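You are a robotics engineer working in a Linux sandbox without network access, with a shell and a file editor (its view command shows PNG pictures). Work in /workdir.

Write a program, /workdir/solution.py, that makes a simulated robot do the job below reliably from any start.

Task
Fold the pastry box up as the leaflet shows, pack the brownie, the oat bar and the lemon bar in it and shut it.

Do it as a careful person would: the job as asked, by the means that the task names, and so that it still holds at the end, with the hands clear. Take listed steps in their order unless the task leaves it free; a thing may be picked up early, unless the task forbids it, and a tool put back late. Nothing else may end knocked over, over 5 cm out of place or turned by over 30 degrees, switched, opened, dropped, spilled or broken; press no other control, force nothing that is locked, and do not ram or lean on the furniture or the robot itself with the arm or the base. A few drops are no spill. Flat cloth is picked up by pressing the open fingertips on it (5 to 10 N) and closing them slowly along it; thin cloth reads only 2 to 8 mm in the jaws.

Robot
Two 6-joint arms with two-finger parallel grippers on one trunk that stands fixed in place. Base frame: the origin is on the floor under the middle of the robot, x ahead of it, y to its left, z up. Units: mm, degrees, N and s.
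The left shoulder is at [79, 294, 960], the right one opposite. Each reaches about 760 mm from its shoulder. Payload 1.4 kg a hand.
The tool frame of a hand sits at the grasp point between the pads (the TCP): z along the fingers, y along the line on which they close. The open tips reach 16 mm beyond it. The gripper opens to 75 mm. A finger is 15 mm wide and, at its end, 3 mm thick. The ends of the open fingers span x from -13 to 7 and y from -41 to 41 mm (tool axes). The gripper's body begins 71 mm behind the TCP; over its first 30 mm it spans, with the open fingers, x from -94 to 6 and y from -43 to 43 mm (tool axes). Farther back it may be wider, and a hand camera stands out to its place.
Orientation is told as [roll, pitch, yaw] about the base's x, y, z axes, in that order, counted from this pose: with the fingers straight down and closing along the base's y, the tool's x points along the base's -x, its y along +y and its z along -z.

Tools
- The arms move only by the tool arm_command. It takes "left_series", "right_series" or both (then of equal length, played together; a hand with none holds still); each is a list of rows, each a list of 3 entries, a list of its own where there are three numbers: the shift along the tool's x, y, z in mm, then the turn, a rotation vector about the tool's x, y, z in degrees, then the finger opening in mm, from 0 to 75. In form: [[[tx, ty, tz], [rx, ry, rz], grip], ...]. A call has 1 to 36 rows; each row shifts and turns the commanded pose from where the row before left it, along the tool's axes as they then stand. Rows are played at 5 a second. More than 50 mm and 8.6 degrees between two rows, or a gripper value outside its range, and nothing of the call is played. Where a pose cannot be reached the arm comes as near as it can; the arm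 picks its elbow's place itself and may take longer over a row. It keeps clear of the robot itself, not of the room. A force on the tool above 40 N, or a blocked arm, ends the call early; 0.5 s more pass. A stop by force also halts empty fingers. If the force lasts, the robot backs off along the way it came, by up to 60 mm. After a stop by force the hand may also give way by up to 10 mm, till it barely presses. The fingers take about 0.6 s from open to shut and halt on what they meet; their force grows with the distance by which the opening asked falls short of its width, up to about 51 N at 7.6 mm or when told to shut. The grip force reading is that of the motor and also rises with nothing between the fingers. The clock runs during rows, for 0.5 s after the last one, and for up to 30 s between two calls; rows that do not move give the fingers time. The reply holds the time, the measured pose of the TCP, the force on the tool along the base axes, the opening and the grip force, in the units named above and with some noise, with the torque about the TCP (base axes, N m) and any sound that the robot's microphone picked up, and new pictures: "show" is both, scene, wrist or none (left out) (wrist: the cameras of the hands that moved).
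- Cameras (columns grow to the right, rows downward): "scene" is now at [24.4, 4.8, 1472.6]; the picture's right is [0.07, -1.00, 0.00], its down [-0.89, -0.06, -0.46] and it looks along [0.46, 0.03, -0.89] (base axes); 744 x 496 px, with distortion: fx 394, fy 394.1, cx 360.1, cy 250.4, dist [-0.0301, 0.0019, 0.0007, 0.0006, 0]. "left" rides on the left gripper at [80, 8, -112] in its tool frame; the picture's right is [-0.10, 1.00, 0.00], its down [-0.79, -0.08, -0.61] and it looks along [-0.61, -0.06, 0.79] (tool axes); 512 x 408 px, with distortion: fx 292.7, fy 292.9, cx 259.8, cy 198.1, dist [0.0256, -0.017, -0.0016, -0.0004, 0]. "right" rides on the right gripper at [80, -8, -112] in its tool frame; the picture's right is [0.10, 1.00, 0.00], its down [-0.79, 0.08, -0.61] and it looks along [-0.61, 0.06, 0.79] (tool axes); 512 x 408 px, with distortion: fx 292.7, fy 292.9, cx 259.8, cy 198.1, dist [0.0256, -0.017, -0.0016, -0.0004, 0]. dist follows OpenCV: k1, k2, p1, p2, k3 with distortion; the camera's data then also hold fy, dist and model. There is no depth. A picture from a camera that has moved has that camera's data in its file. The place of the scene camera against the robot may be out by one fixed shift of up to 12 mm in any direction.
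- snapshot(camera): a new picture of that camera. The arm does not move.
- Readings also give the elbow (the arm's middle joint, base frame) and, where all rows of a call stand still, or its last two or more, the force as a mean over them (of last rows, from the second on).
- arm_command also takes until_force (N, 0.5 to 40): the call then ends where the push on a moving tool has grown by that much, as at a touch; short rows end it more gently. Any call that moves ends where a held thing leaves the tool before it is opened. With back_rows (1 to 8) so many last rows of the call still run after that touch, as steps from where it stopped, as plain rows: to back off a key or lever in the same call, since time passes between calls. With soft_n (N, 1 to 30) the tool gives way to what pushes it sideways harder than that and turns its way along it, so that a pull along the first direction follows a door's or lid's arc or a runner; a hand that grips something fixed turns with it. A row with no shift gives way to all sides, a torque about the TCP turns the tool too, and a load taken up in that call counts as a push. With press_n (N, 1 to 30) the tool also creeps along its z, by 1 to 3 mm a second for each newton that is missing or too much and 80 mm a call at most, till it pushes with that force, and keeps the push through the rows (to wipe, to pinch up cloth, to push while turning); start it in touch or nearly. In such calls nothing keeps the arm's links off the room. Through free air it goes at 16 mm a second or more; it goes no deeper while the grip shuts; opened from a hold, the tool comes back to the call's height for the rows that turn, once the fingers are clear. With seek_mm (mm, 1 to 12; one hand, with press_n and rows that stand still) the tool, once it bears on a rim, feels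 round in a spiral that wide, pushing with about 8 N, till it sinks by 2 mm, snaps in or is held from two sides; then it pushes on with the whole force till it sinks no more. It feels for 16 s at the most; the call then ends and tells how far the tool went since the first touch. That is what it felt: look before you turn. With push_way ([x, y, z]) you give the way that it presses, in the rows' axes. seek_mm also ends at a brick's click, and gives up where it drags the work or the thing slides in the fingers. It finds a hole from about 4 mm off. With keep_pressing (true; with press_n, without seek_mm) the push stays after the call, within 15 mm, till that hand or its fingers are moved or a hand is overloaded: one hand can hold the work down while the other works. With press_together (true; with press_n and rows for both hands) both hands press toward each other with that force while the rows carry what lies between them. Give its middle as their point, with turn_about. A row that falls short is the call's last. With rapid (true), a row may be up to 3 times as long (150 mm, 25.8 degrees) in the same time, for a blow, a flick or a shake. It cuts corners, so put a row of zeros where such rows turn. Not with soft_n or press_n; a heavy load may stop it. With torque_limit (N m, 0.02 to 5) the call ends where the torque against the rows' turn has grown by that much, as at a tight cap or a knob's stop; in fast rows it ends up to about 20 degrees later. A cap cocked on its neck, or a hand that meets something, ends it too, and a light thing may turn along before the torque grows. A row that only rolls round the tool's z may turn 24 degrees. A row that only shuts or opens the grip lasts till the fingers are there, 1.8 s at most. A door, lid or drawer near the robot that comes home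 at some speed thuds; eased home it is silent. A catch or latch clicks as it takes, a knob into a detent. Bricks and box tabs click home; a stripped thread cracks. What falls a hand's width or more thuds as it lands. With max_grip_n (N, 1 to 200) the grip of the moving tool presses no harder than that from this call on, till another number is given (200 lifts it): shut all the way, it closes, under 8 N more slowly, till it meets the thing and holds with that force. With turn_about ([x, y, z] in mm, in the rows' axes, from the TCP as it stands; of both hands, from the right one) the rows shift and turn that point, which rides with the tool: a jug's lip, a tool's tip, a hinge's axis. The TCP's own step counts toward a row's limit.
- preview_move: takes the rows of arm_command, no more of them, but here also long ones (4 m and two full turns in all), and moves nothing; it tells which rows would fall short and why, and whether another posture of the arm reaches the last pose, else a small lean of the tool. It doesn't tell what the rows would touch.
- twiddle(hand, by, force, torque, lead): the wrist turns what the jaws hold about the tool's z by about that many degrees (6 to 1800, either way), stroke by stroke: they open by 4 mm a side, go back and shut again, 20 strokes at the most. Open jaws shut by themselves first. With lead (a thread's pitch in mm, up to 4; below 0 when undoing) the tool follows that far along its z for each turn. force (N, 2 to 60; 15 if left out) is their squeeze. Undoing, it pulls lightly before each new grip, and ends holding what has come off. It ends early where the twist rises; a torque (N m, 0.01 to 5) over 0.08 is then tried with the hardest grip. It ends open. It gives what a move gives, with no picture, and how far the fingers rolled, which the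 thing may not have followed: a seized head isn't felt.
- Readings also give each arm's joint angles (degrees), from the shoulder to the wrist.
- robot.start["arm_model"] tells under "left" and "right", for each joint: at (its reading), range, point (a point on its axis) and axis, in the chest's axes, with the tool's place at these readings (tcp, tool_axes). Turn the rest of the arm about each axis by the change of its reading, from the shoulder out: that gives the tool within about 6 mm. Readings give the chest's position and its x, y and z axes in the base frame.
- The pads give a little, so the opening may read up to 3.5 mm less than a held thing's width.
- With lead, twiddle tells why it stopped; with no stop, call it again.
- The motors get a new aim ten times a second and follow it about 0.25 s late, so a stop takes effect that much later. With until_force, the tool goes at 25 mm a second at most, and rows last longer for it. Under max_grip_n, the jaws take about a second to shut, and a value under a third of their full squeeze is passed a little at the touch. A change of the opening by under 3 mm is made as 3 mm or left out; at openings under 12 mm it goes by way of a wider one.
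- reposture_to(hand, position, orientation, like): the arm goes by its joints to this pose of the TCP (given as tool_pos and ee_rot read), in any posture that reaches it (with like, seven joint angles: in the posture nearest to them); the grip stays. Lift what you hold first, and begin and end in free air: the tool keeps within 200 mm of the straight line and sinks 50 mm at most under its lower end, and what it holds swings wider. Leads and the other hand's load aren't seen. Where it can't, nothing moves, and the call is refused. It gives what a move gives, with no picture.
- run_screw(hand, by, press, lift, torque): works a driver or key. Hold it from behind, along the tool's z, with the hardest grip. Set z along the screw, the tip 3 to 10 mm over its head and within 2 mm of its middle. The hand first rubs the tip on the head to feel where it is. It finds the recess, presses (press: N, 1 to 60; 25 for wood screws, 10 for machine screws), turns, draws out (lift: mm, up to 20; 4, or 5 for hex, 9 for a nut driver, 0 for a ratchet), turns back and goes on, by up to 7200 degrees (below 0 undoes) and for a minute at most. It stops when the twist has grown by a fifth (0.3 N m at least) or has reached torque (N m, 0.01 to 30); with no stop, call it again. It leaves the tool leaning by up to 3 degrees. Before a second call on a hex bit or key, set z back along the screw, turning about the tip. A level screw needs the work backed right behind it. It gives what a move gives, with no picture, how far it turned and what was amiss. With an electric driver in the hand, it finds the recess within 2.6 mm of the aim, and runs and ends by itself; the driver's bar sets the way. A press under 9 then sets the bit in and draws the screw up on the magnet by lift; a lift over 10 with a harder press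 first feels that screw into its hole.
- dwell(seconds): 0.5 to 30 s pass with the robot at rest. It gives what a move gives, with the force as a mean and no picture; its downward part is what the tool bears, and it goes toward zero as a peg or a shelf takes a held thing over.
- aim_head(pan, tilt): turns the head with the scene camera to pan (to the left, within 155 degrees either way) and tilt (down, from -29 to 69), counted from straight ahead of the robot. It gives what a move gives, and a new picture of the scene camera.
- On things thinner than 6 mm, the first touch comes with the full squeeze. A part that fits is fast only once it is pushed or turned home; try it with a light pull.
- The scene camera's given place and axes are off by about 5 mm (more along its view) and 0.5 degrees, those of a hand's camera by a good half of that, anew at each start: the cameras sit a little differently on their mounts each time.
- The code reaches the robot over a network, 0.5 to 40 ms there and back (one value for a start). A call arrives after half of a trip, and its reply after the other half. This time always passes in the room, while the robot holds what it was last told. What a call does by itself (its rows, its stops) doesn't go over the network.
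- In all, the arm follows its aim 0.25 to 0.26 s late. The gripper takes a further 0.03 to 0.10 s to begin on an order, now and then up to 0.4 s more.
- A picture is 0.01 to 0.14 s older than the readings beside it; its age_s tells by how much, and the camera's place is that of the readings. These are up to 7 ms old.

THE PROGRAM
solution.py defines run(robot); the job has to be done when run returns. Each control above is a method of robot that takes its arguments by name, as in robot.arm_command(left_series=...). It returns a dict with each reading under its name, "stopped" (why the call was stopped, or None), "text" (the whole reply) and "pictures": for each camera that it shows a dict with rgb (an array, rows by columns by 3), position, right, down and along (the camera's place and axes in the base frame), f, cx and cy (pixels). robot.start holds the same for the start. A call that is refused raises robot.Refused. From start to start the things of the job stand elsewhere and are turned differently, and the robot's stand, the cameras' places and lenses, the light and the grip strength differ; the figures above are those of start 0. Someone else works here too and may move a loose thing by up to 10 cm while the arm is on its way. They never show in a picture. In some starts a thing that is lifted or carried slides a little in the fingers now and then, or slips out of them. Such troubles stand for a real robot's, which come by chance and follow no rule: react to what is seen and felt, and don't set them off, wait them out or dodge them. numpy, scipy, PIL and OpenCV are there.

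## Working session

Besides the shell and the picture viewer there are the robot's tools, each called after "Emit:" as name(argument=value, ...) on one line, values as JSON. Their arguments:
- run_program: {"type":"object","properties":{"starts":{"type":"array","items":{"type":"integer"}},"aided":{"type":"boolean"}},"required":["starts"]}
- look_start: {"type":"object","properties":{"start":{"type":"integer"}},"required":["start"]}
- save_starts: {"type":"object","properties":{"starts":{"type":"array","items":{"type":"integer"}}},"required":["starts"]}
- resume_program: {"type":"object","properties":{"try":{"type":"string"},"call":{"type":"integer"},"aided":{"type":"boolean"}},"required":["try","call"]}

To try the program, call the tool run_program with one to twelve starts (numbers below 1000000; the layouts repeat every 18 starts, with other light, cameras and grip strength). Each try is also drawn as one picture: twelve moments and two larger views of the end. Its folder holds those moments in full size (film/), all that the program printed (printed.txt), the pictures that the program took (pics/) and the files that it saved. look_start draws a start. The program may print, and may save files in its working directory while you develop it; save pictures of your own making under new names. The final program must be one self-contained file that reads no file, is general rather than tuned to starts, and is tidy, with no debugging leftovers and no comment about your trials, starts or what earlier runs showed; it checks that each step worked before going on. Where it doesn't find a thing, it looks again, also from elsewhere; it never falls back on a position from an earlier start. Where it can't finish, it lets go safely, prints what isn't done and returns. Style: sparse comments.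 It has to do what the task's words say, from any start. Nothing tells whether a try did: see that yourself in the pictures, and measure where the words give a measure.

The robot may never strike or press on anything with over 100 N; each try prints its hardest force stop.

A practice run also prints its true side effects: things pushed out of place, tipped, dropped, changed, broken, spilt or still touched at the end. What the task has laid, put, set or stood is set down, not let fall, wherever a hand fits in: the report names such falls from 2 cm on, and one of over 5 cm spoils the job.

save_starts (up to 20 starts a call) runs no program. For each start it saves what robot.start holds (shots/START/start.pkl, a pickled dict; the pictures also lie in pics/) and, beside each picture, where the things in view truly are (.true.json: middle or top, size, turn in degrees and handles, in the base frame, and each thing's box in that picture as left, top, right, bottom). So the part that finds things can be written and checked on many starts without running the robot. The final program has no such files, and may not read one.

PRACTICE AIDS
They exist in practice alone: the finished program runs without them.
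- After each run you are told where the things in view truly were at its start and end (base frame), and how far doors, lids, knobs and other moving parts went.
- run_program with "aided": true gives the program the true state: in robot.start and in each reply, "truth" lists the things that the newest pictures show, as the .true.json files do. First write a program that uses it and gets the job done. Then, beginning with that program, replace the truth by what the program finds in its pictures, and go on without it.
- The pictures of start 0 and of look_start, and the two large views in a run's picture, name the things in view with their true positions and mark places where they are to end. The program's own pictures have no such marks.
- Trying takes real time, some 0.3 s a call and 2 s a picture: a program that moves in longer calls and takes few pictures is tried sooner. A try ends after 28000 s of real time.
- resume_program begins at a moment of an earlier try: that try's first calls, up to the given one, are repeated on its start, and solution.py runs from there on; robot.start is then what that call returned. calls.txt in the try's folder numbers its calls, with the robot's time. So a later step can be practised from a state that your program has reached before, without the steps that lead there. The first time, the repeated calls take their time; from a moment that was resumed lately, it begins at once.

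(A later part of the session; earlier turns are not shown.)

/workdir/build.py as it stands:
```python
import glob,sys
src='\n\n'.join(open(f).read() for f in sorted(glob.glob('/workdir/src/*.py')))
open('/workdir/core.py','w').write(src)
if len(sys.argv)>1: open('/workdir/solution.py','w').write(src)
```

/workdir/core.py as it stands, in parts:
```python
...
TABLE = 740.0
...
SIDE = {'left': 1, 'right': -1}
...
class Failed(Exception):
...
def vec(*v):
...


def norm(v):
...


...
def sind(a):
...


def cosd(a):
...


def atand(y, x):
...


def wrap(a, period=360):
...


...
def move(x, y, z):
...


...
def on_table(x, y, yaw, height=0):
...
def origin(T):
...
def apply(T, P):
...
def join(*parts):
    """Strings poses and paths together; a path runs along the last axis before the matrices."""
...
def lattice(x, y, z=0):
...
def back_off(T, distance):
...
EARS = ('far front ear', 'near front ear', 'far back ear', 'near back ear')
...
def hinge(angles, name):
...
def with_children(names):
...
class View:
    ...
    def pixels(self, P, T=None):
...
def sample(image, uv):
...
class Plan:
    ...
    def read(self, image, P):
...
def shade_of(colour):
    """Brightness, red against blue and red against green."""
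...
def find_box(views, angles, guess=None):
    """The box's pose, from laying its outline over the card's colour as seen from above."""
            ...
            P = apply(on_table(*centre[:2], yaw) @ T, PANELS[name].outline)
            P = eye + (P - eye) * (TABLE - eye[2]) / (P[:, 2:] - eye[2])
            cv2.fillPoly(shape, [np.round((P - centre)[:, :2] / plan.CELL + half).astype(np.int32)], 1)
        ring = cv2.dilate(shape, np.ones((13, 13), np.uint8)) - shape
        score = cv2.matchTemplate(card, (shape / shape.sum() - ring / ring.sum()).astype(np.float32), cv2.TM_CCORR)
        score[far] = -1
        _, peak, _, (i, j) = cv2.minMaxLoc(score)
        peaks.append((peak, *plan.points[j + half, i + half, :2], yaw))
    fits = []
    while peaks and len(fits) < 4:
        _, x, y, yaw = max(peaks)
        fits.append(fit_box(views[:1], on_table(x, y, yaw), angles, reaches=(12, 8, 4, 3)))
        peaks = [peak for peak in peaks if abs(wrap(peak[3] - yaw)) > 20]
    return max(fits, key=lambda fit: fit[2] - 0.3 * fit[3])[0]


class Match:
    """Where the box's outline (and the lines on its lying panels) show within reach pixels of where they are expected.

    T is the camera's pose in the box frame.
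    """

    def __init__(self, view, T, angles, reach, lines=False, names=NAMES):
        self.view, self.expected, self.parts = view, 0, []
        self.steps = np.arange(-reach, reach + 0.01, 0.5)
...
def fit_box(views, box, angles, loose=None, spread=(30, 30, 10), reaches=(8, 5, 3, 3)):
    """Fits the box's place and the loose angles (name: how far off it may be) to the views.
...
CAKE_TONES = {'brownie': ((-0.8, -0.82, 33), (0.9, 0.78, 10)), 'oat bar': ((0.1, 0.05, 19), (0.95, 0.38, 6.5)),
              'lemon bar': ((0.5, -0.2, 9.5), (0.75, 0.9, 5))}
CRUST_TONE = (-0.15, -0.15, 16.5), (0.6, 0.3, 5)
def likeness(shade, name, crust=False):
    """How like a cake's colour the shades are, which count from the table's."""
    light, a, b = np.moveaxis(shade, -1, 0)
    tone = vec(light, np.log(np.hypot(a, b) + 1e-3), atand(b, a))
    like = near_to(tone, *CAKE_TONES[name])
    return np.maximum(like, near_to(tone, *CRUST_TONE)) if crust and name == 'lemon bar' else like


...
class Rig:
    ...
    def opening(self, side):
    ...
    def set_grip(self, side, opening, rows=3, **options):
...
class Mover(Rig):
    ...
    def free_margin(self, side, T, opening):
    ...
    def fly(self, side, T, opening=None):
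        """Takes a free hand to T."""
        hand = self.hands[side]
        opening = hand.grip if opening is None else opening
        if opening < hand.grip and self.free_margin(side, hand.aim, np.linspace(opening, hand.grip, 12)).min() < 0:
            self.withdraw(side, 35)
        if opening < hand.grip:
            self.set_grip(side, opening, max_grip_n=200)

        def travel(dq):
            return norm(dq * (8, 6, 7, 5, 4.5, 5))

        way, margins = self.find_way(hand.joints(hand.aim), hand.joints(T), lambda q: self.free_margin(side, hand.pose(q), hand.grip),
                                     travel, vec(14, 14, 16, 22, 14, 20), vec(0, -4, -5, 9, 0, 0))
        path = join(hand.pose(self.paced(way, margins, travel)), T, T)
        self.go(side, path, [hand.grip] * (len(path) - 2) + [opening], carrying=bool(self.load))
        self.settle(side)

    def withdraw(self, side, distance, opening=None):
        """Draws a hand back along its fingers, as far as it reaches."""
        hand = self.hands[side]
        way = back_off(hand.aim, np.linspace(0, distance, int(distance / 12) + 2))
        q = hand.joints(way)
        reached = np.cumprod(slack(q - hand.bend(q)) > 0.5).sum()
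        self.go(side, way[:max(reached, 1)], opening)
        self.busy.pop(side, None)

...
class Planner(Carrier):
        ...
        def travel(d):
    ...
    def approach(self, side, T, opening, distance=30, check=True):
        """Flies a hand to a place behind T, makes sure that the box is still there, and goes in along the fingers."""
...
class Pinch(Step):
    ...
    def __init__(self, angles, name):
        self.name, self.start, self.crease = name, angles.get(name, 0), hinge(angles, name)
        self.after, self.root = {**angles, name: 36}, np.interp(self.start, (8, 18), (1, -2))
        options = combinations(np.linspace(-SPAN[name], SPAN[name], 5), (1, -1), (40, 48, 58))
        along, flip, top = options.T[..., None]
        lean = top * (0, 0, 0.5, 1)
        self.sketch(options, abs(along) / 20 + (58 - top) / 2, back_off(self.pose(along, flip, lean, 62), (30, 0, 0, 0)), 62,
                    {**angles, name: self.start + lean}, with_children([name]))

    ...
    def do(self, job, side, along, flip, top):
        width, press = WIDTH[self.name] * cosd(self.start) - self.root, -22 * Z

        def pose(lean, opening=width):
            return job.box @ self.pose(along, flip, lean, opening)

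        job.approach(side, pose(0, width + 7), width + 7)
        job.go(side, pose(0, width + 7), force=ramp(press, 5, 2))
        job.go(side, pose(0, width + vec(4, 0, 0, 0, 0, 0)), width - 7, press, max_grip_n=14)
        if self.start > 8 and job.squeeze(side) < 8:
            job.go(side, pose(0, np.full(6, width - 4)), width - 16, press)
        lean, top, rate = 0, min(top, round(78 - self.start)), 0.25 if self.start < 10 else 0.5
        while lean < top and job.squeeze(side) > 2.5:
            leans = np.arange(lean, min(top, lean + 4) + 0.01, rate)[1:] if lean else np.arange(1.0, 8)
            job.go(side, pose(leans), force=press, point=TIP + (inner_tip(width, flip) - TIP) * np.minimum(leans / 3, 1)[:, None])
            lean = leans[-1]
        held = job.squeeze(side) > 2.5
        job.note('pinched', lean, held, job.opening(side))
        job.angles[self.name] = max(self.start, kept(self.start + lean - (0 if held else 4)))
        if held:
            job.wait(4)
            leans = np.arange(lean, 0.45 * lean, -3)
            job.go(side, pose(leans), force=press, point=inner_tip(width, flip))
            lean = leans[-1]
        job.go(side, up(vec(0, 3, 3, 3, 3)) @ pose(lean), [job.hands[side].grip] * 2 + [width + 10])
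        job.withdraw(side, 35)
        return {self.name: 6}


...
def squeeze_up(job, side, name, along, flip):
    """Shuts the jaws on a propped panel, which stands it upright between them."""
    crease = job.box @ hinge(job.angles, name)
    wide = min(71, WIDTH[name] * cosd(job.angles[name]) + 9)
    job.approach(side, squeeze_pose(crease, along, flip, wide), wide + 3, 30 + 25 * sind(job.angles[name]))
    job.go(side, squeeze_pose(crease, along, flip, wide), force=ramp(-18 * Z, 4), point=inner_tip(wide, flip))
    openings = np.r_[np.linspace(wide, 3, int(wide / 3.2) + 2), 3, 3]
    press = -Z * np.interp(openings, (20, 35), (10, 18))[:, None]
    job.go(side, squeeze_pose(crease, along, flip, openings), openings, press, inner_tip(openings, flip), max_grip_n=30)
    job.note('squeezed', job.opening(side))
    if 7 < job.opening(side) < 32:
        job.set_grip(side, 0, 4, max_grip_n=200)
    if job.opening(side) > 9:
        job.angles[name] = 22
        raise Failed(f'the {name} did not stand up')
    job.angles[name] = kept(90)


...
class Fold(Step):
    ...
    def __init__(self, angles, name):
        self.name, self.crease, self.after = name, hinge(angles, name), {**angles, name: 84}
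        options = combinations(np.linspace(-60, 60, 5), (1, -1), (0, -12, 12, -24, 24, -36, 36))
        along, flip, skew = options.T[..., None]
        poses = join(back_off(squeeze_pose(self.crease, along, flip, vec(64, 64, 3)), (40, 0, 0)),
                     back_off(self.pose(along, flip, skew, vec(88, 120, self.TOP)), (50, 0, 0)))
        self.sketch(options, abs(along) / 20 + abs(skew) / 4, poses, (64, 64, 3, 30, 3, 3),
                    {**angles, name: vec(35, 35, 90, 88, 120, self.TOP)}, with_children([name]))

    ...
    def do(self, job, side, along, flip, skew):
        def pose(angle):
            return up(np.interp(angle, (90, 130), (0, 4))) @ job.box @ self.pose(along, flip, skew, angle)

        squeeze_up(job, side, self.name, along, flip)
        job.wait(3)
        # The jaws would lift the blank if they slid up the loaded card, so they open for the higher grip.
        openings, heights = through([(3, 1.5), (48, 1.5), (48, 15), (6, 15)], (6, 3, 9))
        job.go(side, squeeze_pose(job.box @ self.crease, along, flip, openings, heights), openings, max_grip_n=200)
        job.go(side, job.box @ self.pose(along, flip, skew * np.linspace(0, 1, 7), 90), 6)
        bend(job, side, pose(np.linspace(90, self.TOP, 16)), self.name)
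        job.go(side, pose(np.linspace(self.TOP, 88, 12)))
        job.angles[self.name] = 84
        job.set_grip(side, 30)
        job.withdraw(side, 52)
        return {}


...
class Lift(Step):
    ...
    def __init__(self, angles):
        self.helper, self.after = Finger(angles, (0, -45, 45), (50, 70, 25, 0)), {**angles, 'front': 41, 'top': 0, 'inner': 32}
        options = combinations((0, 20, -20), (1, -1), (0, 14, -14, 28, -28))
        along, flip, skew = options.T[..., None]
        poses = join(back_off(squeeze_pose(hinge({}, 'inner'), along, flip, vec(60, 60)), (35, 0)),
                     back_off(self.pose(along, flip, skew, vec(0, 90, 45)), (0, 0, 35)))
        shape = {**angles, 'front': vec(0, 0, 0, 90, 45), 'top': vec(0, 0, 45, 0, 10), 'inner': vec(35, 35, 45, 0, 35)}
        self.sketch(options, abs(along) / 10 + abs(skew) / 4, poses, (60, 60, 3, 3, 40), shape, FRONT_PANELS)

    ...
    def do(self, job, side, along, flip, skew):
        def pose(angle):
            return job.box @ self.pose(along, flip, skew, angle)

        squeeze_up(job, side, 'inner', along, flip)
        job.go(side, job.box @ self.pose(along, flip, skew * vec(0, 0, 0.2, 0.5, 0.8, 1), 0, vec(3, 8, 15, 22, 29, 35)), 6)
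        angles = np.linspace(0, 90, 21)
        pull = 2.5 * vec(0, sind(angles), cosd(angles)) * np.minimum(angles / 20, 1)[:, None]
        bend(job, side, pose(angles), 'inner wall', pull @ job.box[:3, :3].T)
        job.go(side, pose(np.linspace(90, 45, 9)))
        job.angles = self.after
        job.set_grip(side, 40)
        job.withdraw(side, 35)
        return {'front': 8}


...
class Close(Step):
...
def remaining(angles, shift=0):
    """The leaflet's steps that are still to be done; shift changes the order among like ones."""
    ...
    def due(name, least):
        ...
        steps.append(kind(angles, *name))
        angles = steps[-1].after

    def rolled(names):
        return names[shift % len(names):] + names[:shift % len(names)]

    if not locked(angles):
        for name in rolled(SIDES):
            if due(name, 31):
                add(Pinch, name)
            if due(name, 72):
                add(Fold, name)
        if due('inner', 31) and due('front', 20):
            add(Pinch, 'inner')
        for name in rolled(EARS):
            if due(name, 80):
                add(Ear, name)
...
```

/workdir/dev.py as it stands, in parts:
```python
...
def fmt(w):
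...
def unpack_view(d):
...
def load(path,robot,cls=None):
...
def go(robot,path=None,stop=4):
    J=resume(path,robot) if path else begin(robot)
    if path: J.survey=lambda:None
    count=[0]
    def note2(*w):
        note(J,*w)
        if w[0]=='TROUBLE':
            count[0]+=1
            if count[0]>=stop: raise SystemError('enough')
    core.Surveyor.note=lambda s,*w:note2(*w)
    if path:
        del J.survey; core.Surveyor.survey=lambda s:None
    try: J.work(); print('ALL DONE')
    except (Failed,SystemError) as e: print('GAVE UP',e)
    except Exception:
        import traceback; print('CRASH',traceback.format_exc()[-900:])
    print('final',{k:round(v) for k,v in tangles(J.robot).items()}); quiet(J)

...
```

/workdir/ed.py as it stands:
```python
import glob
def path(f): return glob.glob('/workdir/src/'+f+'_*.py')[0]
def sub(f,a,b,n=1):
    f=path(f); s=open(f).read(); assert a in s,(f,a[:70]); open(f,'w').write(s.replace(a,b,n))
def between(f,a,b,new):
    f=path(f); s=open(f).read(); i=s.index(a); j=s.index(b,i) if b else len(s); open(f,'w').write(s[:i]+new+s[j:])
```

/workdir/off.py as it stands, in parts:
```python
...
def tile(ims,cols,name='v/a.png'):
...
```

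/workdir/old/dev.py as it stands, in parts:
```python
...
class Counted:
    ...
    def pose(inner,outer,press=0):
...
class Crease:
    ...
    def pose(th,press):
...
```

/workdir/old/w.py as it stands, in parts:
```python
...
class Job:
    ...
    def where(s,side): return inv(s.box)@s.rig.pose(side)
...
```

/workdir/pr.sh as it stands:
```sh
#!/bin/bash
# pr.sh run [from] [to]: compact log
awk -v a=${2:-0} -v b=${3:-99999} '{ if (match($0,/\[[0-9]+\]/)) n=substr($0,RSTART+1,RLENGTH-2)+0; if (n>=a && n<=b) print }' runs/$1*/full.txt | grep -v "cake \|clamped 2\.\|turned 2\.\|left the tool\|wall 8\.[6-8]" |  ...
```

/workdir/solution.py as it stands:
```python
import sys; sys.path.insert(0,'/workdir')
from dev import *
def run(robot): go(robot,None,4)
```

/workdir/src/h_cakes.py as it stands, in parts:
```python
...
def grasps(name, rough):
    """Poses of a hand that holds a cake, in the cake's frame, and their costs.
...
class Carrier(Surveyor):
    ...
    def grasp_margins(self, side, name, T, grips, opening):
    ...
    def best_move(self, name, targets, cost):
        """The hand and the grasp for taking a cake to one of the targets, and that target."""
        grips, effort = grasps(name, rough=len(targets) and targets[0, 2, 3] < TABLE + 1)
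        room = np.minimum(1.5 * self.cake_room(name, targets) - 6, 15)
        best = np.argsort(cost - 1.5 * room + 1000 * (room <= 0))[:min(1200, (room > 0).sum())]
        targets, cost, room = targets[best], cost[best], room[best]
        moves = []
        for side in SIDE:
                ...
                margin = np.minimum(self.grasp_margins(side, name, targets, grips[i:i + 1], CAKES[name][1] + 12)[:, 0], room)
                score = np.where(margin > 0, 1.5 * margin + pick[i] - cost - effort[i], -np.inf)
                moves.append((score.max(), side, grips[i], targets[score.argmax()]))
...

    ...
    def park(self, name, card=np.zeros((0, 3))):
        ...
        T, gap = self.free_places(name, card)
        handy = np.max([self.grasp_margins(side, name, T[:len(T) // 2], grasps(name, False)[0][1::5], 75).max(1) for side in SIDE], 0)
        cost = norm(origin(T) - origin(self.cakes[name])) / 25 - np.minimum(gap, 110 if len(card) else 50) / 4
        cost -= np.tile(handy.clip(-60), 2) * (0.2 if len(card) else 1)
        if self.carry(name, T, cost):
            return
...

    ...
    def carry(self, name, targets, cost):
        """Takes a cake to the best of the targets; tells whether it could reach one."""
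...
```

```bash
cd /workdir; cat > e1.py <<'E'
from ed import *
sub('j',"pose(0, [width - 4] * 6)","pose(0, np.full(6, width - 4))")
s=open('dev.py').read()
s=s.replace("    except (Failed,SystemError) as e: print('GAVE UP',e)\n","    except (Failed,SystemError) as e: print('GAVE UP',e)\n    except Exception:\n        import traceback; print('CRASH',traceback.format_exc()[-900:])\n")
open('dev.py','w').write(s)
E
python3 e1.py; python3 build.py; for s in 0 3 4 9; do echo == $s; ./pr.sh 088_start$s; done
```

```text
== 0
[31] obs 245/246 err [-4.4 -3.2 -0.7]
[31] calibrated left 8 8 0.8
[55] obs 269/276 err [-4.4 -3.3 -0.7]
[55] calibrated right 8 9 0.6
[56] Pinch far side left [ 0. -1. 58.] 25.0
[67] pinched 27.0 False 47.6
[73] obs 356/360 far side 8>7 (6) err [ 9.7 -1.5 -0.7]
[73] Pinch far side left [ 0. -1. 58.] 25.0
[92] pinched 58.0 True 51.1
[100] obs 350/352 far side 34>35 (35) err [ 9.3 -1.1 -0.8]
[100] Fold far side left [ 0. -1. 0.] 25.0
[105] squeezed 3.5
[116] obs 213/280 err [ 8.1 -1.3 0.4]
 off: {'far front ear': '0/-15', 'far back ear': '0/-15'}
[116] Pinch near side left [ 0. 1. 58.] 5.0
[130] pinched 27.0 False 48.0
[136] obs 244/316 near side 8>8 (6) err [ 8.7 -1.4 0. ]
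 off: {'far front ear': '0/-15', 'far back ear': '0/-15'}
[136] Pinch near side left [-30. 1. 48.] 12.6
[153] pinched 48.0 True 51.1
[161] obs 216/321 near side 28>31 (30) err [ 9.4 -1.4 -0.9]
 off: {'far front ear': '0/-15', 'far back ear': '0/-15'}
[161] Pinch near side left [-30. 1. 58.] 7.0
[163] sure 0.2 0.0 19 27
[164] sure by hand 7 82
[164] TROUBLE the box has been moved
 [167] HELD left 6.5 0.3 q [19.2 13.1 98.2 72.5 89.3 -0.3] dq [ 0.2 0.5 0.7 -1.4 0. 0.3] tip [311.8 210.1 931.3] chest 1 156.0 F [0.5, 0.6, 0.0]
[169] obs 164/238 near back ear 0>0 (0) near side 31>17 (25) near front ear 0>3 (0) err [ 9.6 -0.9 0.2]
 off: {'far front ear': '0/-15', 'far back ear': '0/-15'}
[169] Pinch near side left [-30. 1. 58.] 8.4
[171] sure 0.5 0.1 29 40
[179] pinched 23.0 False 47.6
[185] obs 220/322 near side 17>24 (30) err [ 8.6 -1.1 -0.5]
 off: {'far front ear': '0/-15', 'far back ear': '0/-15'}
[185] Pinch near side left [-30. 1. 58.] 9.0
[188] sure by hand 63 77
== 3
[30] obs 316/330 err [ 6.7 9.7 -0.3]
[30] calibrated left 8 8 0.7
[51] obs 292/304 err [ 6.8 9.7 -0.3]
[51] calibrated right 8 4 0.5
[52] Pinch far side left [ 0. -1. 58.] 25.0
[68] pinched 39.0 False 46.4
[74] obs 354/376 far side 15>14 (13) err [-9.6 -2.7 -0.4]
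[74] Pinch far side left [ 0. -1. 58.] 25.0
[93] pinched 58.0 True 49.4
[101] obs 356/380 far side 38>39 (41) err [-9.9 -2.7 0.3]
[101] Fold far side left [ 0. -1. 0.] 25.0
[108] squeezed 3.5
[121] obs 260/379 err [-9.5 -2.3 -0.3]
 off: {'far front ear': '0/-15', 'far back ear': '0/-16'}
[121] Pinch near side left [30. 1. 48.] 25.0
[139] pinched 48.0 True 51.3
[147] obs 352/387 near side 23>21 (23) err [-10.8 -3.4 -0.5]
 off: {'far front ear': '0/-15', 'far back ear': '0/-16'}
[147] Pinch near side left [30. 1. 48.] 25.0
[164] pinched 48.0 True 48.1
[172] obs 349/395 near side 37>30 (36) err [-10.9 -3.2 -0.2]
 off: {'far front ear': '0/-15', 'far back ear': '0/-16'}
[172] Pinch near side left [30. 1. 48.] 25.0
== 4
[30] obs 259/289 err [ 0.4 7. -0.5]
[30] calibrated left 8 7 0.6
[51] obs 227/262 err [ 0.5 7. -0.5]
[51] calibrated right 8 6 0.6
[61] TROUBLE cannot find the lemon bar
[62] obs 267/295 err [-0.6 -3.7 -0.5]
[66] Pinch far side left [ 0. -1. 58.] 25.0
[79] pinched 27.0 False 47.9
[85] obs 365/387 far side 8>8 (6) err [-0.5 -3.8 -0.3]
[85] Pinch far side left [ 0. -1. 58.] 25.0
[104] pinched 58.0 True 50.7
[112] obs 359/386 far side 35>35 (35) err [-0.4 -3.1 -0.5]
[112] Fold far side left [ 0. -1. 0.] 25.0
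[119] squeezed 2.0
[132] obs 211/295 err [-1.6 -4.1 0.3]
 off: {'far front ear': '0/-15', 'far back ear': '0/-15'}
[132] Pinch near side left [ 0. 1. 58.] 9.0
[143] pinched 27.0 False 47.9
[149] obs 247/349 near side 8>8 (7) err [-0.8 -3.7 0.1]
 off: {'far front ear': '0/-15', 'far back ear': '0/-15'}
[149] Pinch near side left [ 0. 1. 58.] 9.4
 [168] the left forearm leant on something, up to 11 N 
[168] pinched 58.0 True 49.3
 [175] HELD left 6.2 0.5 q [ 9.2 -11.1 110.3 57.4 89.5 -2.9] dq [ 0.7 1.4 -1.1 -0.1 0.3 0.3] tip [337.2 255.7 986.1] chest 36 204.0 F [-0.4, 0.0, -1.4]
[177] obs 275/356 near side 35>32 (37) err [-1.2 -3.6 -0.7]
 off: {'far front ear': '0/-15', 'far back ear': '0/-15'}
[177] place 5 15 11.0 7 (353.0 214.0 0 y57.6)
[177] carry oat bar right (583.5 23.5 0 y95.7) (577.3 -187.2 0 y-44.8) [-18.9 -2.2 5. ] 44.0
[179] close oat bar (581.6 33.0 0 y94.9) [-2. 9.4 0. ] 0.7 1.0 true [585. 28.] -85.0
[181] gripped 45.2 2.6
[182] gripped 45.2 3.6
[185] lowered 44.9
[187] slide 32 (353.0 214.0 0 y57.6) 13.8
[202] rubbed {left=8.3 right=4.7} {left=0.6 right=0.3}
[207] obs 111/266 err [ 2.1 -0.4 0.2]
[208] obs 205/265 err [-0.4 -3.9 -0.7]
[208] slide 10 (353.0 214.0 0 y57.6) 13.8
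[220] rubbed {left=8.1 right=2.1} {left=-1.3 right=-5.8}
[225] obs 205/256 err [-0.5 -3.6 -0.6]
 off: {'far front ear': '0/-15', 'far back ear': '0/-15'}
[225] Fold near side left [-60. 1. -36.] 8.3
[229] sure by hand 72 72
[234] squeezed 3.4
[251] obs 83/422 err [-21. -36.3 -9.5]
[252] obs 164/349 err [ 43.1 -25.1 -0.5]
[253] obs 166/350 err [ 41.7 -24.5 -0.6]
[254] obs 166/350 err [ 39.3 -23.3 -0.6]
[254] TROUBLE lost sight of the box
[255] obs 45/314 near side 84>88 (79) near back ear 0>0 (-14) near front ear 0>8 (-14) err [-17. -24.1 -6.9]
[256] obs 160/341 near side 84>84 (79) near back ear 0>-1 (-14) near front ear 0>2 (-14) err [ 42.3 -24.7 -0.7]
[257] obs 172/347 near side 84>84 (79) near back ear 0>-1 (-14) near front ear 0>5 (-14) err [ 42.5 -24.7 -0.6]
[258] obs 171/347 near side 84>84 (79) near back ear 0>-1 (-14) near front ear 0>5 (-14) err [ 42.4 -24.7 -0.6]
[258] TROUBLE lost sight of the box
[259] obs 48/314 near side 84>88 (79) near back ear 0>0 (-14) near front ear 0>8 (-14) err [-15.1 -25.7 -6.8]
[260] obs 166/341 near side 84>84 (79) near back ear 0>-1 (-14) near front ear 0>3 (-14) err [ 42.4 -24.7 -0.6]
[261] obs 172/349 near side 84>84 (79) near back ear 0>-1 (-14) near front ear 0>5 (-14) err [ 42.8 -24.9 -0.6]
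[262] obs 171/349 near side 84>84 (79) near back ear 0>-1 (-14) near front ear 0>5 (-14) err [ 42.5 -24.8 -0.6]
[262] TROUBLE lost sight of the box
GAVE UP enough
final {'front': 0, 'top': 0, 'inner': 0, 'back': 0, 'lid': 0, 'flap': 0, 'near side': 79, 'near front ear': -14, 'near back ear': -14, 'near wing': 0, 'far side': 83, 'fa
== 9
[30] obs 190/232 err [-7.6 0.8 0.6]
[30] calibrated left 8 6 0.5
[53] obs 190/232 err [-7.7 0.9 0.6]
[53] calibrated right 8 9 0.5
[54] Pinch far side left [ 0. -1. 58.] 25.0
[66] pinched 27.0 False 48.5
[74] obs 281/329 far side 8>9 (7) err [-2.8 1.6 0.6]
[74] Pinch far side left [ 0. -1. 58.] 25.0
[93] pinched 58.0 True 50.2
[101] obs 272/329 far side 36>36 (36) err [-2.3 1.2 0.7]
[101] Fold far side left [ 0. -1. 0.] 25.0
[108] squeezed 3.6
[121] obs 190/281 err [-4. 0.8 1. ]
 off: {'far front ear': '0/-15', 'far back ear': '0/-15'}
[121] place 6 16 9.2 2 (354.8 144.0 0 y40.4)
[121] carry oat bar left (574.4 8.4 0 y-69.0) (569.4 174.9 0 y-41.8) [0.5 0. 4.5] 33.0
[123] close oat bar (571.1 11.1 0 y-74.7) [-3.3 2.7 0. ] 0.9 1.0 true [572. 9.] -74.0
[125] gripped 45.0 5.5
[128] lowered 45.0
[130] slide 20 (354.8 144.0 0 y40.4) 15.0
[142] rubbed {left=5.2 right=4.6} {left=-2.5 right=-1.4}
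[147] obs 173/219 err [-2.5 2.4 0.5]
 off: {'far front ear': '0/-15', 'far back ear': '0/-15'}
[147] Pinch near side left [ 0. 1. 58.] 6.5
[151] sure by hand 76 82
[168] pinched 58.0 True 50.7
[176] obs 288/326 near side 30>29 (28) err [-2.8 1.6 0.6]
 off: {'far front ear': '0/-15', 'far back ear': '0/-15'}
[176] Pinch near side left [ 0. 1. 58.] 6.6
[178] sure 0.3 0.0 23 30
[179] sure by hand 58 84
```

```bash
cd /workdir; cat ov.py; grep -n "cake" runs/088_start4/full.txt | cut -c1-110 | head -30; python3 ov.py 088_start4 225 251 253 256
```

```text
# ov.py run n... : overlay of the fitted box (green: matched points, red: the model's outline) on the views
from dev import *
ims=[]
for n in sys.argv[2:]:
    o=pickle.load(open('runs/%s/obs_%04d.pkl'%(sys.argv[1],int(n)),'rb')); ang={**o['angles'],**o['found']}
    for d in o['views']:
        v=unpack_view(d); P=apply(o['box'],surface(ang)); uv=v.pixels(P)
        if v.read is None: lo=np.maximum(uv.min(0)-15,0).astype(int); hi=np.minimum(uv.max(0)+15,v.rgb.shape[1::-1]).astype(int)
        else: lo=np.zeros(2,int); hi=np.array(v.rgb.shape[1::-1])
        k=min(740/(hi-lo)[0],560/(hi-lo)[1]); im=cv2.resize(v.rgb[lo[1]:hi[1],lo[0]:hi[0],::-1],None,fx=k,fy=k,interpolation=cv2.INTER_CUBIC)
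        px=lambda p:tuple(np.round((p-lo+0.5)*k-0.5).astype(int).tolist())
        for p in v.pixels(apply(o['box'],EDGES.placed(ang)[0]))[::2]: cv2.circle(im,px(p),1,(0,0,255),-1)
        for part in Match(v,inv(o['box'])@v.T,ang,4*v.slop).parts:
            for p in part[3]: cv2.circle(im,px(p),1,(0,255,0),-1)
        ims.append(np.pad(im,((0,560-im.shape[0]),(0,740-im.shape[1]),(0,0))))
if len(ims)%2: ims.append(0*ims[0])
cv2.imwrite('v/a.png',np.vstack([np.hstack(ims[i:i+2]) for i in range(0,len(ims),2)]))
1:[6] cake brownie (507.4 -99.6 0 y-4.5) 0.8 1.0 true [ 517. -109.] -89.0
2:[6] cake oat bar (582.8 32.4 0 y-88.5) 0.7 1.0 true [585.  28.] -85.0
3:[6] cake lemon bar (691.8 63.6 0 y-111.2) 0.5 1.0 true [698.  66.] -113.0
4:[7] cake brownie (512.3 -102.8 0 y-2.8) 0.8 1.0 true [ 517. -109.] -89.0
5:[7] cake oat bar (587.9 35.9 0 y95.8) 0.8 1.0 true [585.  28.] -85.0
6:[7] cake lemon bar (695.7 63.7 0 y-114.4) 0.4 1.0 true [698.  66.] -113.0
8:[30] cake lemon bar (694.5 65.7 0 y-113.4) 0.5 1.0 true [698.  66.] -113.0
12:[52] cake brownie (509.2 -113.1 0 y-4.2) 0.8 1.0 true [ 517. -109.] -89.0
13:[52] cake oat bar (583.5 23.5 0 y95.7) 0.8 1.0 true [585.  28.] -85.0
14:[52] cake lemon bar (696.6 52.8 0 y66.8) 0.4 1.0 true [698.  66.] -113.0
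15:[55] cake lemon bar (696.4 54.1 0 y69.1) 0.3 1.0 true [698.  66.] -113.0
16:[57] cake lemon bar (694.6 52.7 0 y66.8) 0.3 1.0 true [698.  66.] -113.0
17:[58] cake lemon bar (687.1 60.2 0 y-104.8) 0.4 1.0 true [698.  66.] -113.0
18:[59] cake lemon bar (700.1 45.7 0 y70.1) 0.3 1.0 true [698.  66.] -113.0
19:[60] cake lemon bar (689.9 54.4 0 y-50.2) 0.3 1.0 true [698.  66.] -113.0
22:[62] cake lemon bar (689.1 54.5 0 y-52.1) 0.3 1.0 true [698.  66.] -113.0
23:[63] cake lemon bar (689.7 54.6 0 y-52.9) 0.3 1.0 true [698.  66.] -113.0
24:[64] cake lemon bar (697.9 54.9 0 y67.0) 0.3 1.0 true [698.  66.] -113.0
25:[65] cake lemon bar (692.2 55.2 0 y63.7) 0.5 1.0 true [698.  66.] -113.0
```

View /workdir/v/a.png

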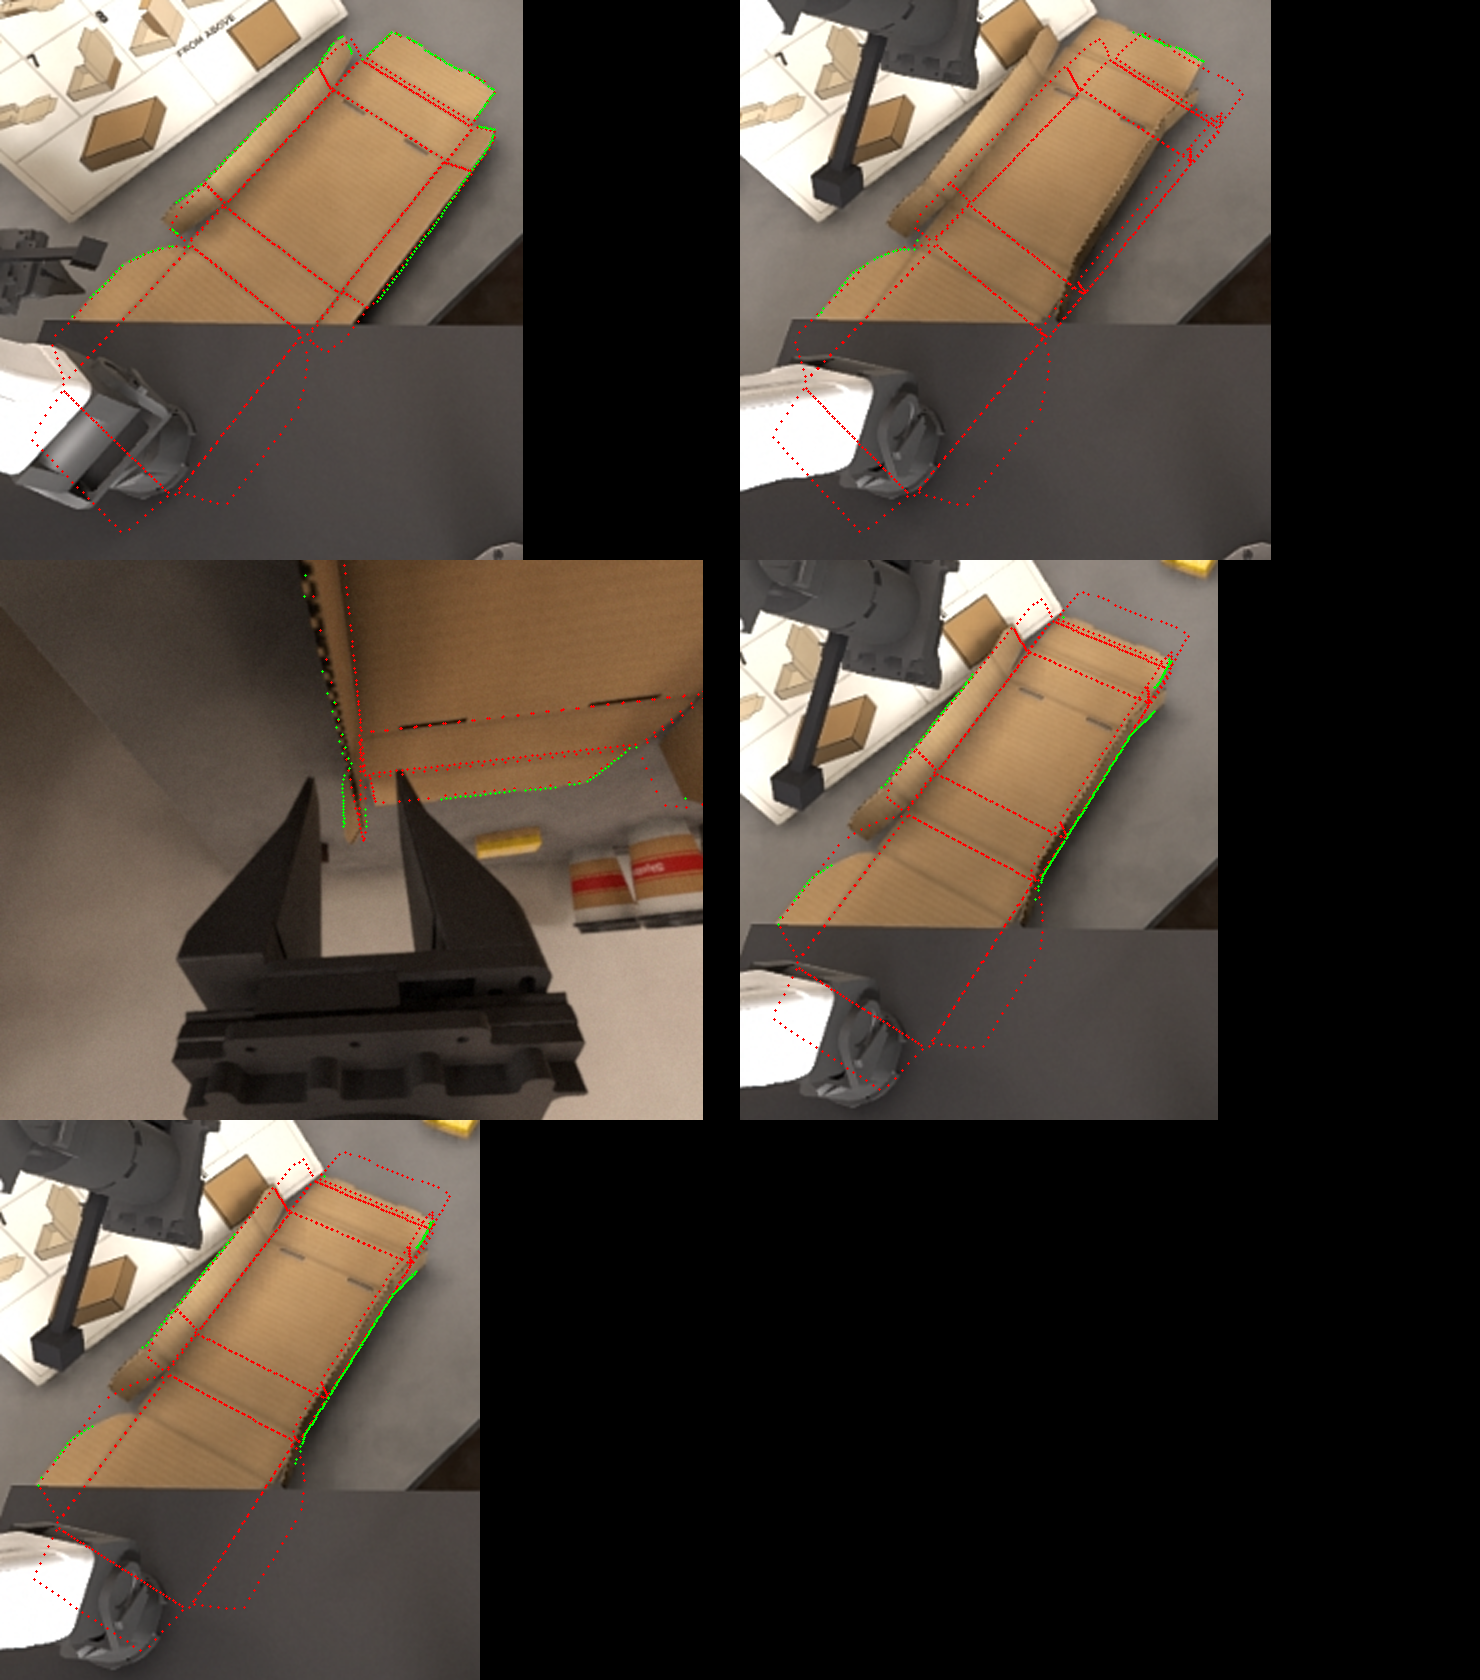

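```bash
cd /workdir; cat lg.py; python3 lg.py 088_start4 left 238 251; sed -n '/\[234\]/,/\[251\]/p' runs/088_start4/full.txt | cut -c1-150
```

```text
# lg.py run side first last : readings per call, with lag of the tips behind the command
from dev import *
C=calls(sys.argv[1]); sides=sys.argv[2].split(','); a,b=int(sys.argv[3]),int(sys.argv[4])
for i,(n,k,arg,r,cmd) in enumerate(C):
    if a<=n<=b and 'left_tool_pos' in r:
        s='%d %s'%(n,k[:5] if k!='arm_command' else 'x%d'%max(len(v) for x,v in arg.items() if 'series' in x))
        for side in sides:
            T=read_pose(r,side); c=C[min(i+1,len(C)-1)][4][side]
            s+=' | tip %s lag %s rot %s o %.1f g %.1f F %s'%(apply(T,TIP)-(0,0,740),apply(T,TIP)-apply(c,TIP),rotvec(inv(c)@T),r[side+'_opening'],r[side+'_gripper_force'],np.round(r[side+'_ft_force']))
        print(s,r.get('heard') or '')
238 x1 | tip [353.2 110.8  20.6] lag [1.6 3.7 3. ] rot [-1.1  0.2  0. ] o 5.8 g 3.2 F [ 2. -1.  3.] 
239 x7 | tip [355.3 108.9  12.7] lag [ 1.8  1.3 -0.5] rot [-0.5  0.2  0.7] o 5.4 g 2.0 F [ 2. -1. -1.] 
240 x4 | tip [355.8 109.4  12.4] lag [ 2.3  1.8 -0.8] rot [-0.4  0.2  0.6] o 2.0 g 60.4 F [-0. -1.  1.] 
241 x16 | tip [367.1 115.5  11.4] lag [6.7 0.7 1.3] rot [-0.4 -0.5  2.4] o 3.1 g 59.9 F [-6. -0. 12.] 
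242 dwell | tip [364.7 115.2  10. ] lag [ 4.2  0.4 -0.1] rot [-0.5 -0.2  1.3] o 2.0 g 59.7 F [-0. -1.  4.] 
243 x12 | tip [353.4 105.6  13.6] lag [ 0.2 -1.6  0.4] rot [ 0.3  0.1 -0. ] o 2.0 g 60.2 F [-1.  1.  1.] 
244 x3 | tip [353.7 106.1  13.6] lag [ 0.5 -1.1  0.4] rot [ 0.3  0.1 -0. ] o 29.9 g 0.1 F [-0.  1.  0.] 
245 x6 | tip [328.6 121.1  53.2] lag [ 1.2 -1.8 -1.7] rot [ 0.4 -0.1  0.1] o 29.9 g 0.0 F [ 1. -1. -1.] 
247 x3 | tip [327.3 121.4  52.9] lag [-0.  -1.6 -2. ] rot [0.4 0.  0.1] o 1.7 g 60.3 F [ 1. -0. -1.] 
248 x15 | tip [362.9 183.7 142.9] lag [0. 0. 0.] rot [0. 0. 0.] o 0.0 g 46.0 F [-3.  1. -2.] 
249 repos | tip [363.  183.7 143. ] lag [0.1 0.  0.1] rot [-0.1 -0.   0.1] o 0.0 g 45.9 F [-0.  0. -0.] 
250 x7 | tip [339.  255.2 244.8] lag [ 1.8 -0.5 -1.3] rot [-0.3 -0.1  0.1] o 0.0 g 45.7 F [ 0.  0. -1.] 
[234] squeezed 3.4
  [236] stopped row 19 (left hand): the held thing left the tool; 
[240] clamped 2.0
[242] turned 2.0
  [248] stopped row 8 (left hand): the held thing left the tool; 
[251] observe (349.0 214.7 0 y55.5) 83/422 err [-21.  -36.3  -9.5]
```

```bash
cd /workdir; cat > e1.py <<'E'
from dev import *
np.set_printoptions(precision=2)
d=pickle.load(open('runs/088_start4/obs_0062.pkl','rb')); v=unpack_view(d['views'][0])
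n,D,tr=pickle.load(open('runs/088_start4/ck0066.pkl','rb')) if os.path.exists('runs/088_start4/ck0066.pkl') else pickle.load(open(sorted(__import__('glob').glob('runs/088_start4/ck*'))[1],'rb')); g=D['grey']; print(g)
u=v.pixels(vec(696,60,755)).astype(int)
for dy in range(-8,9,2):
    c=v.colour[u[1]+dy,u[0]-6:u[0]+7:3]; s=shade_of(c)-g; print(c[2].round(),' '.join('%.2f/%.2f/%2.0f'%(a,np.hypot(b,cc),atand(cc,b)) for a,b,cc in s))
P=apply(d['box'],lattice((-50,0,50),(-50,0,50,200),3)); c=sample(v.colour,v.pixels(P)); s=shade_of(c)-g; print(c.mean(0),' '.join('%.2f/%.2f/%2.0f'%(a,np.hypot(b,cc),atand(cc,b)) for a,b,cc in s))
cv2.imwrite('v/a.png',cv2.resize(v.rgb[u[1]-60:u[1]+100,u[0]-110:u[0]+110,::-1],None,fx=4,fy=4,interpolation=cv2.INTER_CUBIC))
E
python3 e1.py
```

```text
[4.91 0.13 0.07]
[143. 125.  89.] 0.53/0.37/ 5 0.32/0.36/ 8 0.06/0.35/11 -0.08/0.15/15 -0.09/0.06/20
[235. 207. 123.] 0.64/0.27/-6 0.62/0.39/ 2 0.55/0.52/ 6 0.33/0.43/ 8 0.05/0.39/10
[254. 231. 136.] 0.63/0.28/-4 0.63/0.46/ 2 0.63/0.49/ 3 0.63/0.43/ 3 0.56/0.50/ 6
[255. 235. 143.] 0.63/0.37/ 1 0.63/0.45/ 2 0.64/0.45/ 2 0.63/0.43/ 3 0.63/0.44/ 4
[252. 229. 137.] 0.63/0.49/ 2 0.63/0.40/-0 0.62/0.48/ 3 0.63/0.45/ 3 0.63/0.39/ 3
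[254. 238. 152.] 0.64/0.68/ 3 0.63/0.47/ 2 0.63/0.38/-0 0.63/0.46/ 3 0.63/0.38/ 2
[254. 232. 131.] 0.52/1.03/ 6 0.61/0.74/ 5 0.63/0.53/ 2 0.64/0.57/ 3 0.63/0.47/ 3
[234. 196.  75.] 0.32/0.96/10 0.46/1.09/ 8 0.55/1.01/ 6 0.61/0.88/ 5 0.63/0.69/ 4
[196. 156.  67.] 0.13/0.47/16 0.33/0.68/13 0.37/0.96/10 0.45/1.14/ 7 0.51/1.11/ 6
[178.62 139.56  95.12] 0.29/0.53/20 0.27/0.53/20 0.25/0.53/20 0.16/0.57/20 0.31/0.51/20 0.31/0.53/20 0.27/0.54/20 0.20/0.54/21 0.36/0.50/19 0.34/0.51/19 0.35/0.53/19 0.22/0.55/20
```

View /workdir/v/a.png

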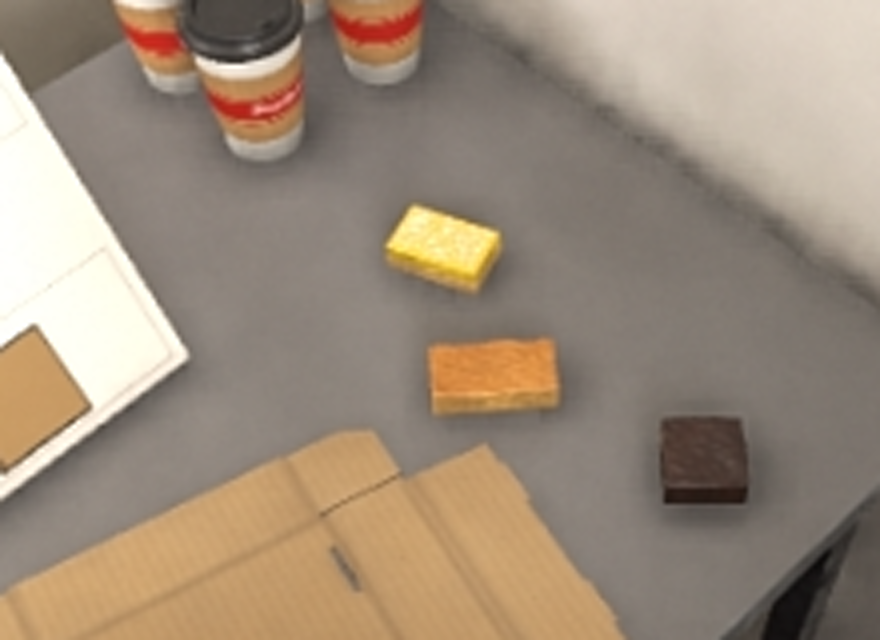

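```bash
cd /workdir; cat > e1.py <<'E'
from ed import *
sub('e',"""    tone = vec(light, np.log(np.hypot(a, b) + 1e-3), atand(b, a))
""","""    hue = atand(b, a)  # overexposed yellow reads low
    tone = vec(light, np.log(np.hypot(a, b) + 1e-3), np.where(hue > -25, np.maximum(hue, 8.5), hue))
""")
sub('e',"((0.5, -0.2, 9.5), (0.75, 0.9, 5))","((0.5, -0.3, 9.5), (0.75, 1, 5))")
between('e',"    fits = []\n","class Match",'''
    def best_fit(boxes):
        return max((fit_box(views[:1], box, angles, reaches=(12, 8, 4, 3)) for box in boxes), key=lambda fit: fit[2] - 0.3 * fit[3])[0]

    starts = []
    while peaks and len(starts) < 4:
        _, x, y, yaw = max(peaks)
        starts.append(on_table(x, y, yaw))
        peaks = [peak for peak in peaks if abs(wrap(peak[3] - yaw)) > 20]
    return best_fit(best_fit(starts) @ move(vec(0, 0, 0, 0, 0, 30, -30), vec(0, 30, -30, 60, -60, 0, 0), 0))


''')
between('f',"        if opening < hand.grip and self.free_margin","        def travel(dq):",'''        if opening < hand.grip:
            self.narrow(side, opening)

''')
sub('f',"    def withdraw(self, side",'''    def narrow(self, side, opening):
        """Closes empty jaws, once they are clear of what they held."""
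        hand, wide = self.hands[side], self.hands[side].grip
        for attempt in range(3):
            margins = self.free_margin(side, hand.aim, np.linspace(wide, opening, 12))
            if attempt or margins.min() < min(20, margins[0] - 3):
                self.withdraw(side, 25)
            self.set_grip(side, opening, max_grip_n=200)
            if self.opening(side) < opening + 1.2:
                return
            self.set_grip(side, wide)
        raise Failed(f'something is caught in the {side} hand')

    def withdraw(self, side''')
# pinch approach
sub('j',"""        self.after, self.root = {**angles, name: 36}, np.interp(self.start, (8, 18), (1, -2))
""","""        self.after, self.root = {**angles, name: 36}, np.interp(self.start, (8, 18), (1, -2))
        self.above = 30 + 40 * sind(self.start)
""")
sub('j',"back_off(self.pose(along, flip, lean, 62), (30, 0, 0, 0))","back_off(self.pose(along, flip, lean, 62), (self.above, 0, 0, 0))")
sub('j',"job.approach(side, pose(0, width + 7), width + 7)","job.approach(side, pose(0, width + 7), width + 7, self.above)")
sub('j',"        return {self.name: 6}\n","        return {self.name: 2 if held else 4}\n")
sub('j',"30 + 25 * sind(job.angles[name]))","30 + 35 * sind(job.angles[name]))")
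sub('j',"vec(64, 64, 3)), (40, 0, 0))","vec(64, 64, 3)), (50, 0, 0))")
sub('j',"vec(60, 60)), (35, 0))","vec(60, 60)), (50, 0))")
sub('j',"""        self.name, self.crease, self.after = name, hinge(angles, name), {**angles, name: 84}
""","""        self.name, self.crease = name, hinge(angles, name)
        self.after = {**angles, **dict.fromkeys(with_children([name]), -14), name: 85}  # the ears end up bent outward
""")
sub('j',"""        job.angles[self.name] = 84
        job.set_grip(side, 30)
        job.withdraw(side, 52)
        return {}""","""        job.angles = self.after
        job.set_grip(side, 30)
        job.withdraw(side, 54 / cosd(skew))
        return {self.name: 2}""")
sub('j',"vec(88, 120, self.TOP)), (50, 0, 0)))","vec(88, 120, self.TOP)), vec(54 / cosd(skew[:, 0]), 0, 0)))")
sub('k',"if due(name, 31):","if due(name, 29):")
E
python3 e1.py; python3 build.py; cat > e2.py <<'E'
from dev import *
for f in ('0253','0256'):
    o=pickle.load(open(f'runs/088_start4/obs_{f}.pkl','rb')); v=unpack_view(o['views'][0])
    for ears in (0,-14):
        ang={**o['angles'],**dict.fromkeys(EARS,ears)}; t=time.time(); b=find_box([v],ang,o['before']); print(fmt(b),fmt(o['tbox']),fit_box([v],b,ang)[2:],time.time()-t)
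E
python3 e2.py; sed -n '/^class Ear/,/^class Lift/p' src/j_tray.py | head -20; python3 - <<'E'
import sys; sys.path.insert(0,'/workdir')
from core import *
print([s.name for s in remaining({})])
E
```

```text
(369.7 246.9 0 y64.4) (370.0 251.0 0 y65.0) (239, 340) 1.8062548637390137
(369.6 247.0 0 y64.4) (370.0 251.0 0 y65.0) (288, 331) 1.6339023113250732
(369.6 246.9 0 y64.4) (370.0 251.0 0 y65.0) (240, 340) 1.7725903987884521
(369.6 247.0 0 y64.4) (370.0 251.0 0 y65.0) (288, 331) 1.594918966293335
class Ear(Step):
    """Takes an ear by its faces from above and turns it in, in two strokes if the wrist can't do it in one."""

    def __init__(self, angles, name):
        self.name, self.before, self.side = name, dict(angles), PANELS[name].parent
        self.start, self.after = angles.get(name, 0), {**angles, name: 88}
        self.helper = Finger(angles, (0, -50, 50), (30, -20, 70, -65, 125, -125, 185, 240))
        options = combinations((1, -1), (0, 12, -12, 24, -24), (152, 147) if self.start > 20 else (152, 147, 110, 90, 70), (0, 14))
        flip, skew, top, lead = options.T[..., None]
        turned = self.start + lead + (top - self.start - lead) * (0, 0, 0.5, 1)
        self.sketch(options, abs(skew) / 4 + (152 - top) / 4 + 6 * (top < 130) + lead / 3,
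                    back_off(self.pose(flip, skew, turned), (30, 0, 0, 0)), (34, 34, 3, 3), self.folds(turned), [name, self.side])

    def folds(self, angle):
        lean = self.before[self.side]
        return {**self.before, self.name: angle, self.side: np.interp(angle - self.start, (0, 20), (lean, min(lean, 83)))}

    def pose(self, flip, skew, angle):
        s = outward(self.name)
        return unfold(self.folds(angle))[self.name] @ by_faces(40.5 * s, 45, 90 + 90 * s, flip, skew)
['far side', 'far side', 'near side', 'near side', 'inner', 'far front ear', 'near front ear', 'far back ear', 'near back ear', 'front wall', 'inner wall', 'front wall', 'back wall', 'near wing', 'far wing', 'flap', 'back wall', 'lid']
```

```bash
cd /workdir; cat > e1.py <<'E'
from ed import *
sub('h',"""        grips, effort = grasps(name, rough=len(targets) and targets[0, 2, 3] < TABLE + 1)
""","""        parking = len(targets) and targets[0, 2, 3] < TABLE + 1
        grips, effort = grasps(name, rough=parking)
""")
sub('h',"score = np.where(margin > 0, 1.5 * margin","score = np.where(margin > 5 * parking, 1.5 * margin")
between('h',"        handy = np.max(","        if self.carry(name, T, cost):","""        grips, effort = (a[1::2] for a in grasps(name, False))
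        handy = np.max([(self.grasp_margins(side, name, T[:len(T) // 2], grips, 75) - effort).max(1) for side in SIDE], 0)
        cost = norm(origin(T) - origin(self.cakes[name])) / 25 - np.minimum(gap, 110 if len(card) else 50) / 4
        cost -= np.tile(handy.clip(-60), 2) * (0.5 if len(card) else 1)
""")
E
python3 e1.py; python3 build.py; grep -n "def grasps" -A10 src/h_cakes.py | tail -5
```

```text
9-    yaws = range(0, 360, 90 if length == width else 180)
10-    yaw, pitch = combinations(yaws, (0, 12, 24, 33, 41)).T
11-    poses, cost = turn(Z, yaw) @ tip_at(vec(0.35 * pitch - 11, 0, 4.5), 0, pitch, point=TOE), pitch / 8
12-    if not rough:
13-        return poses, cost
```

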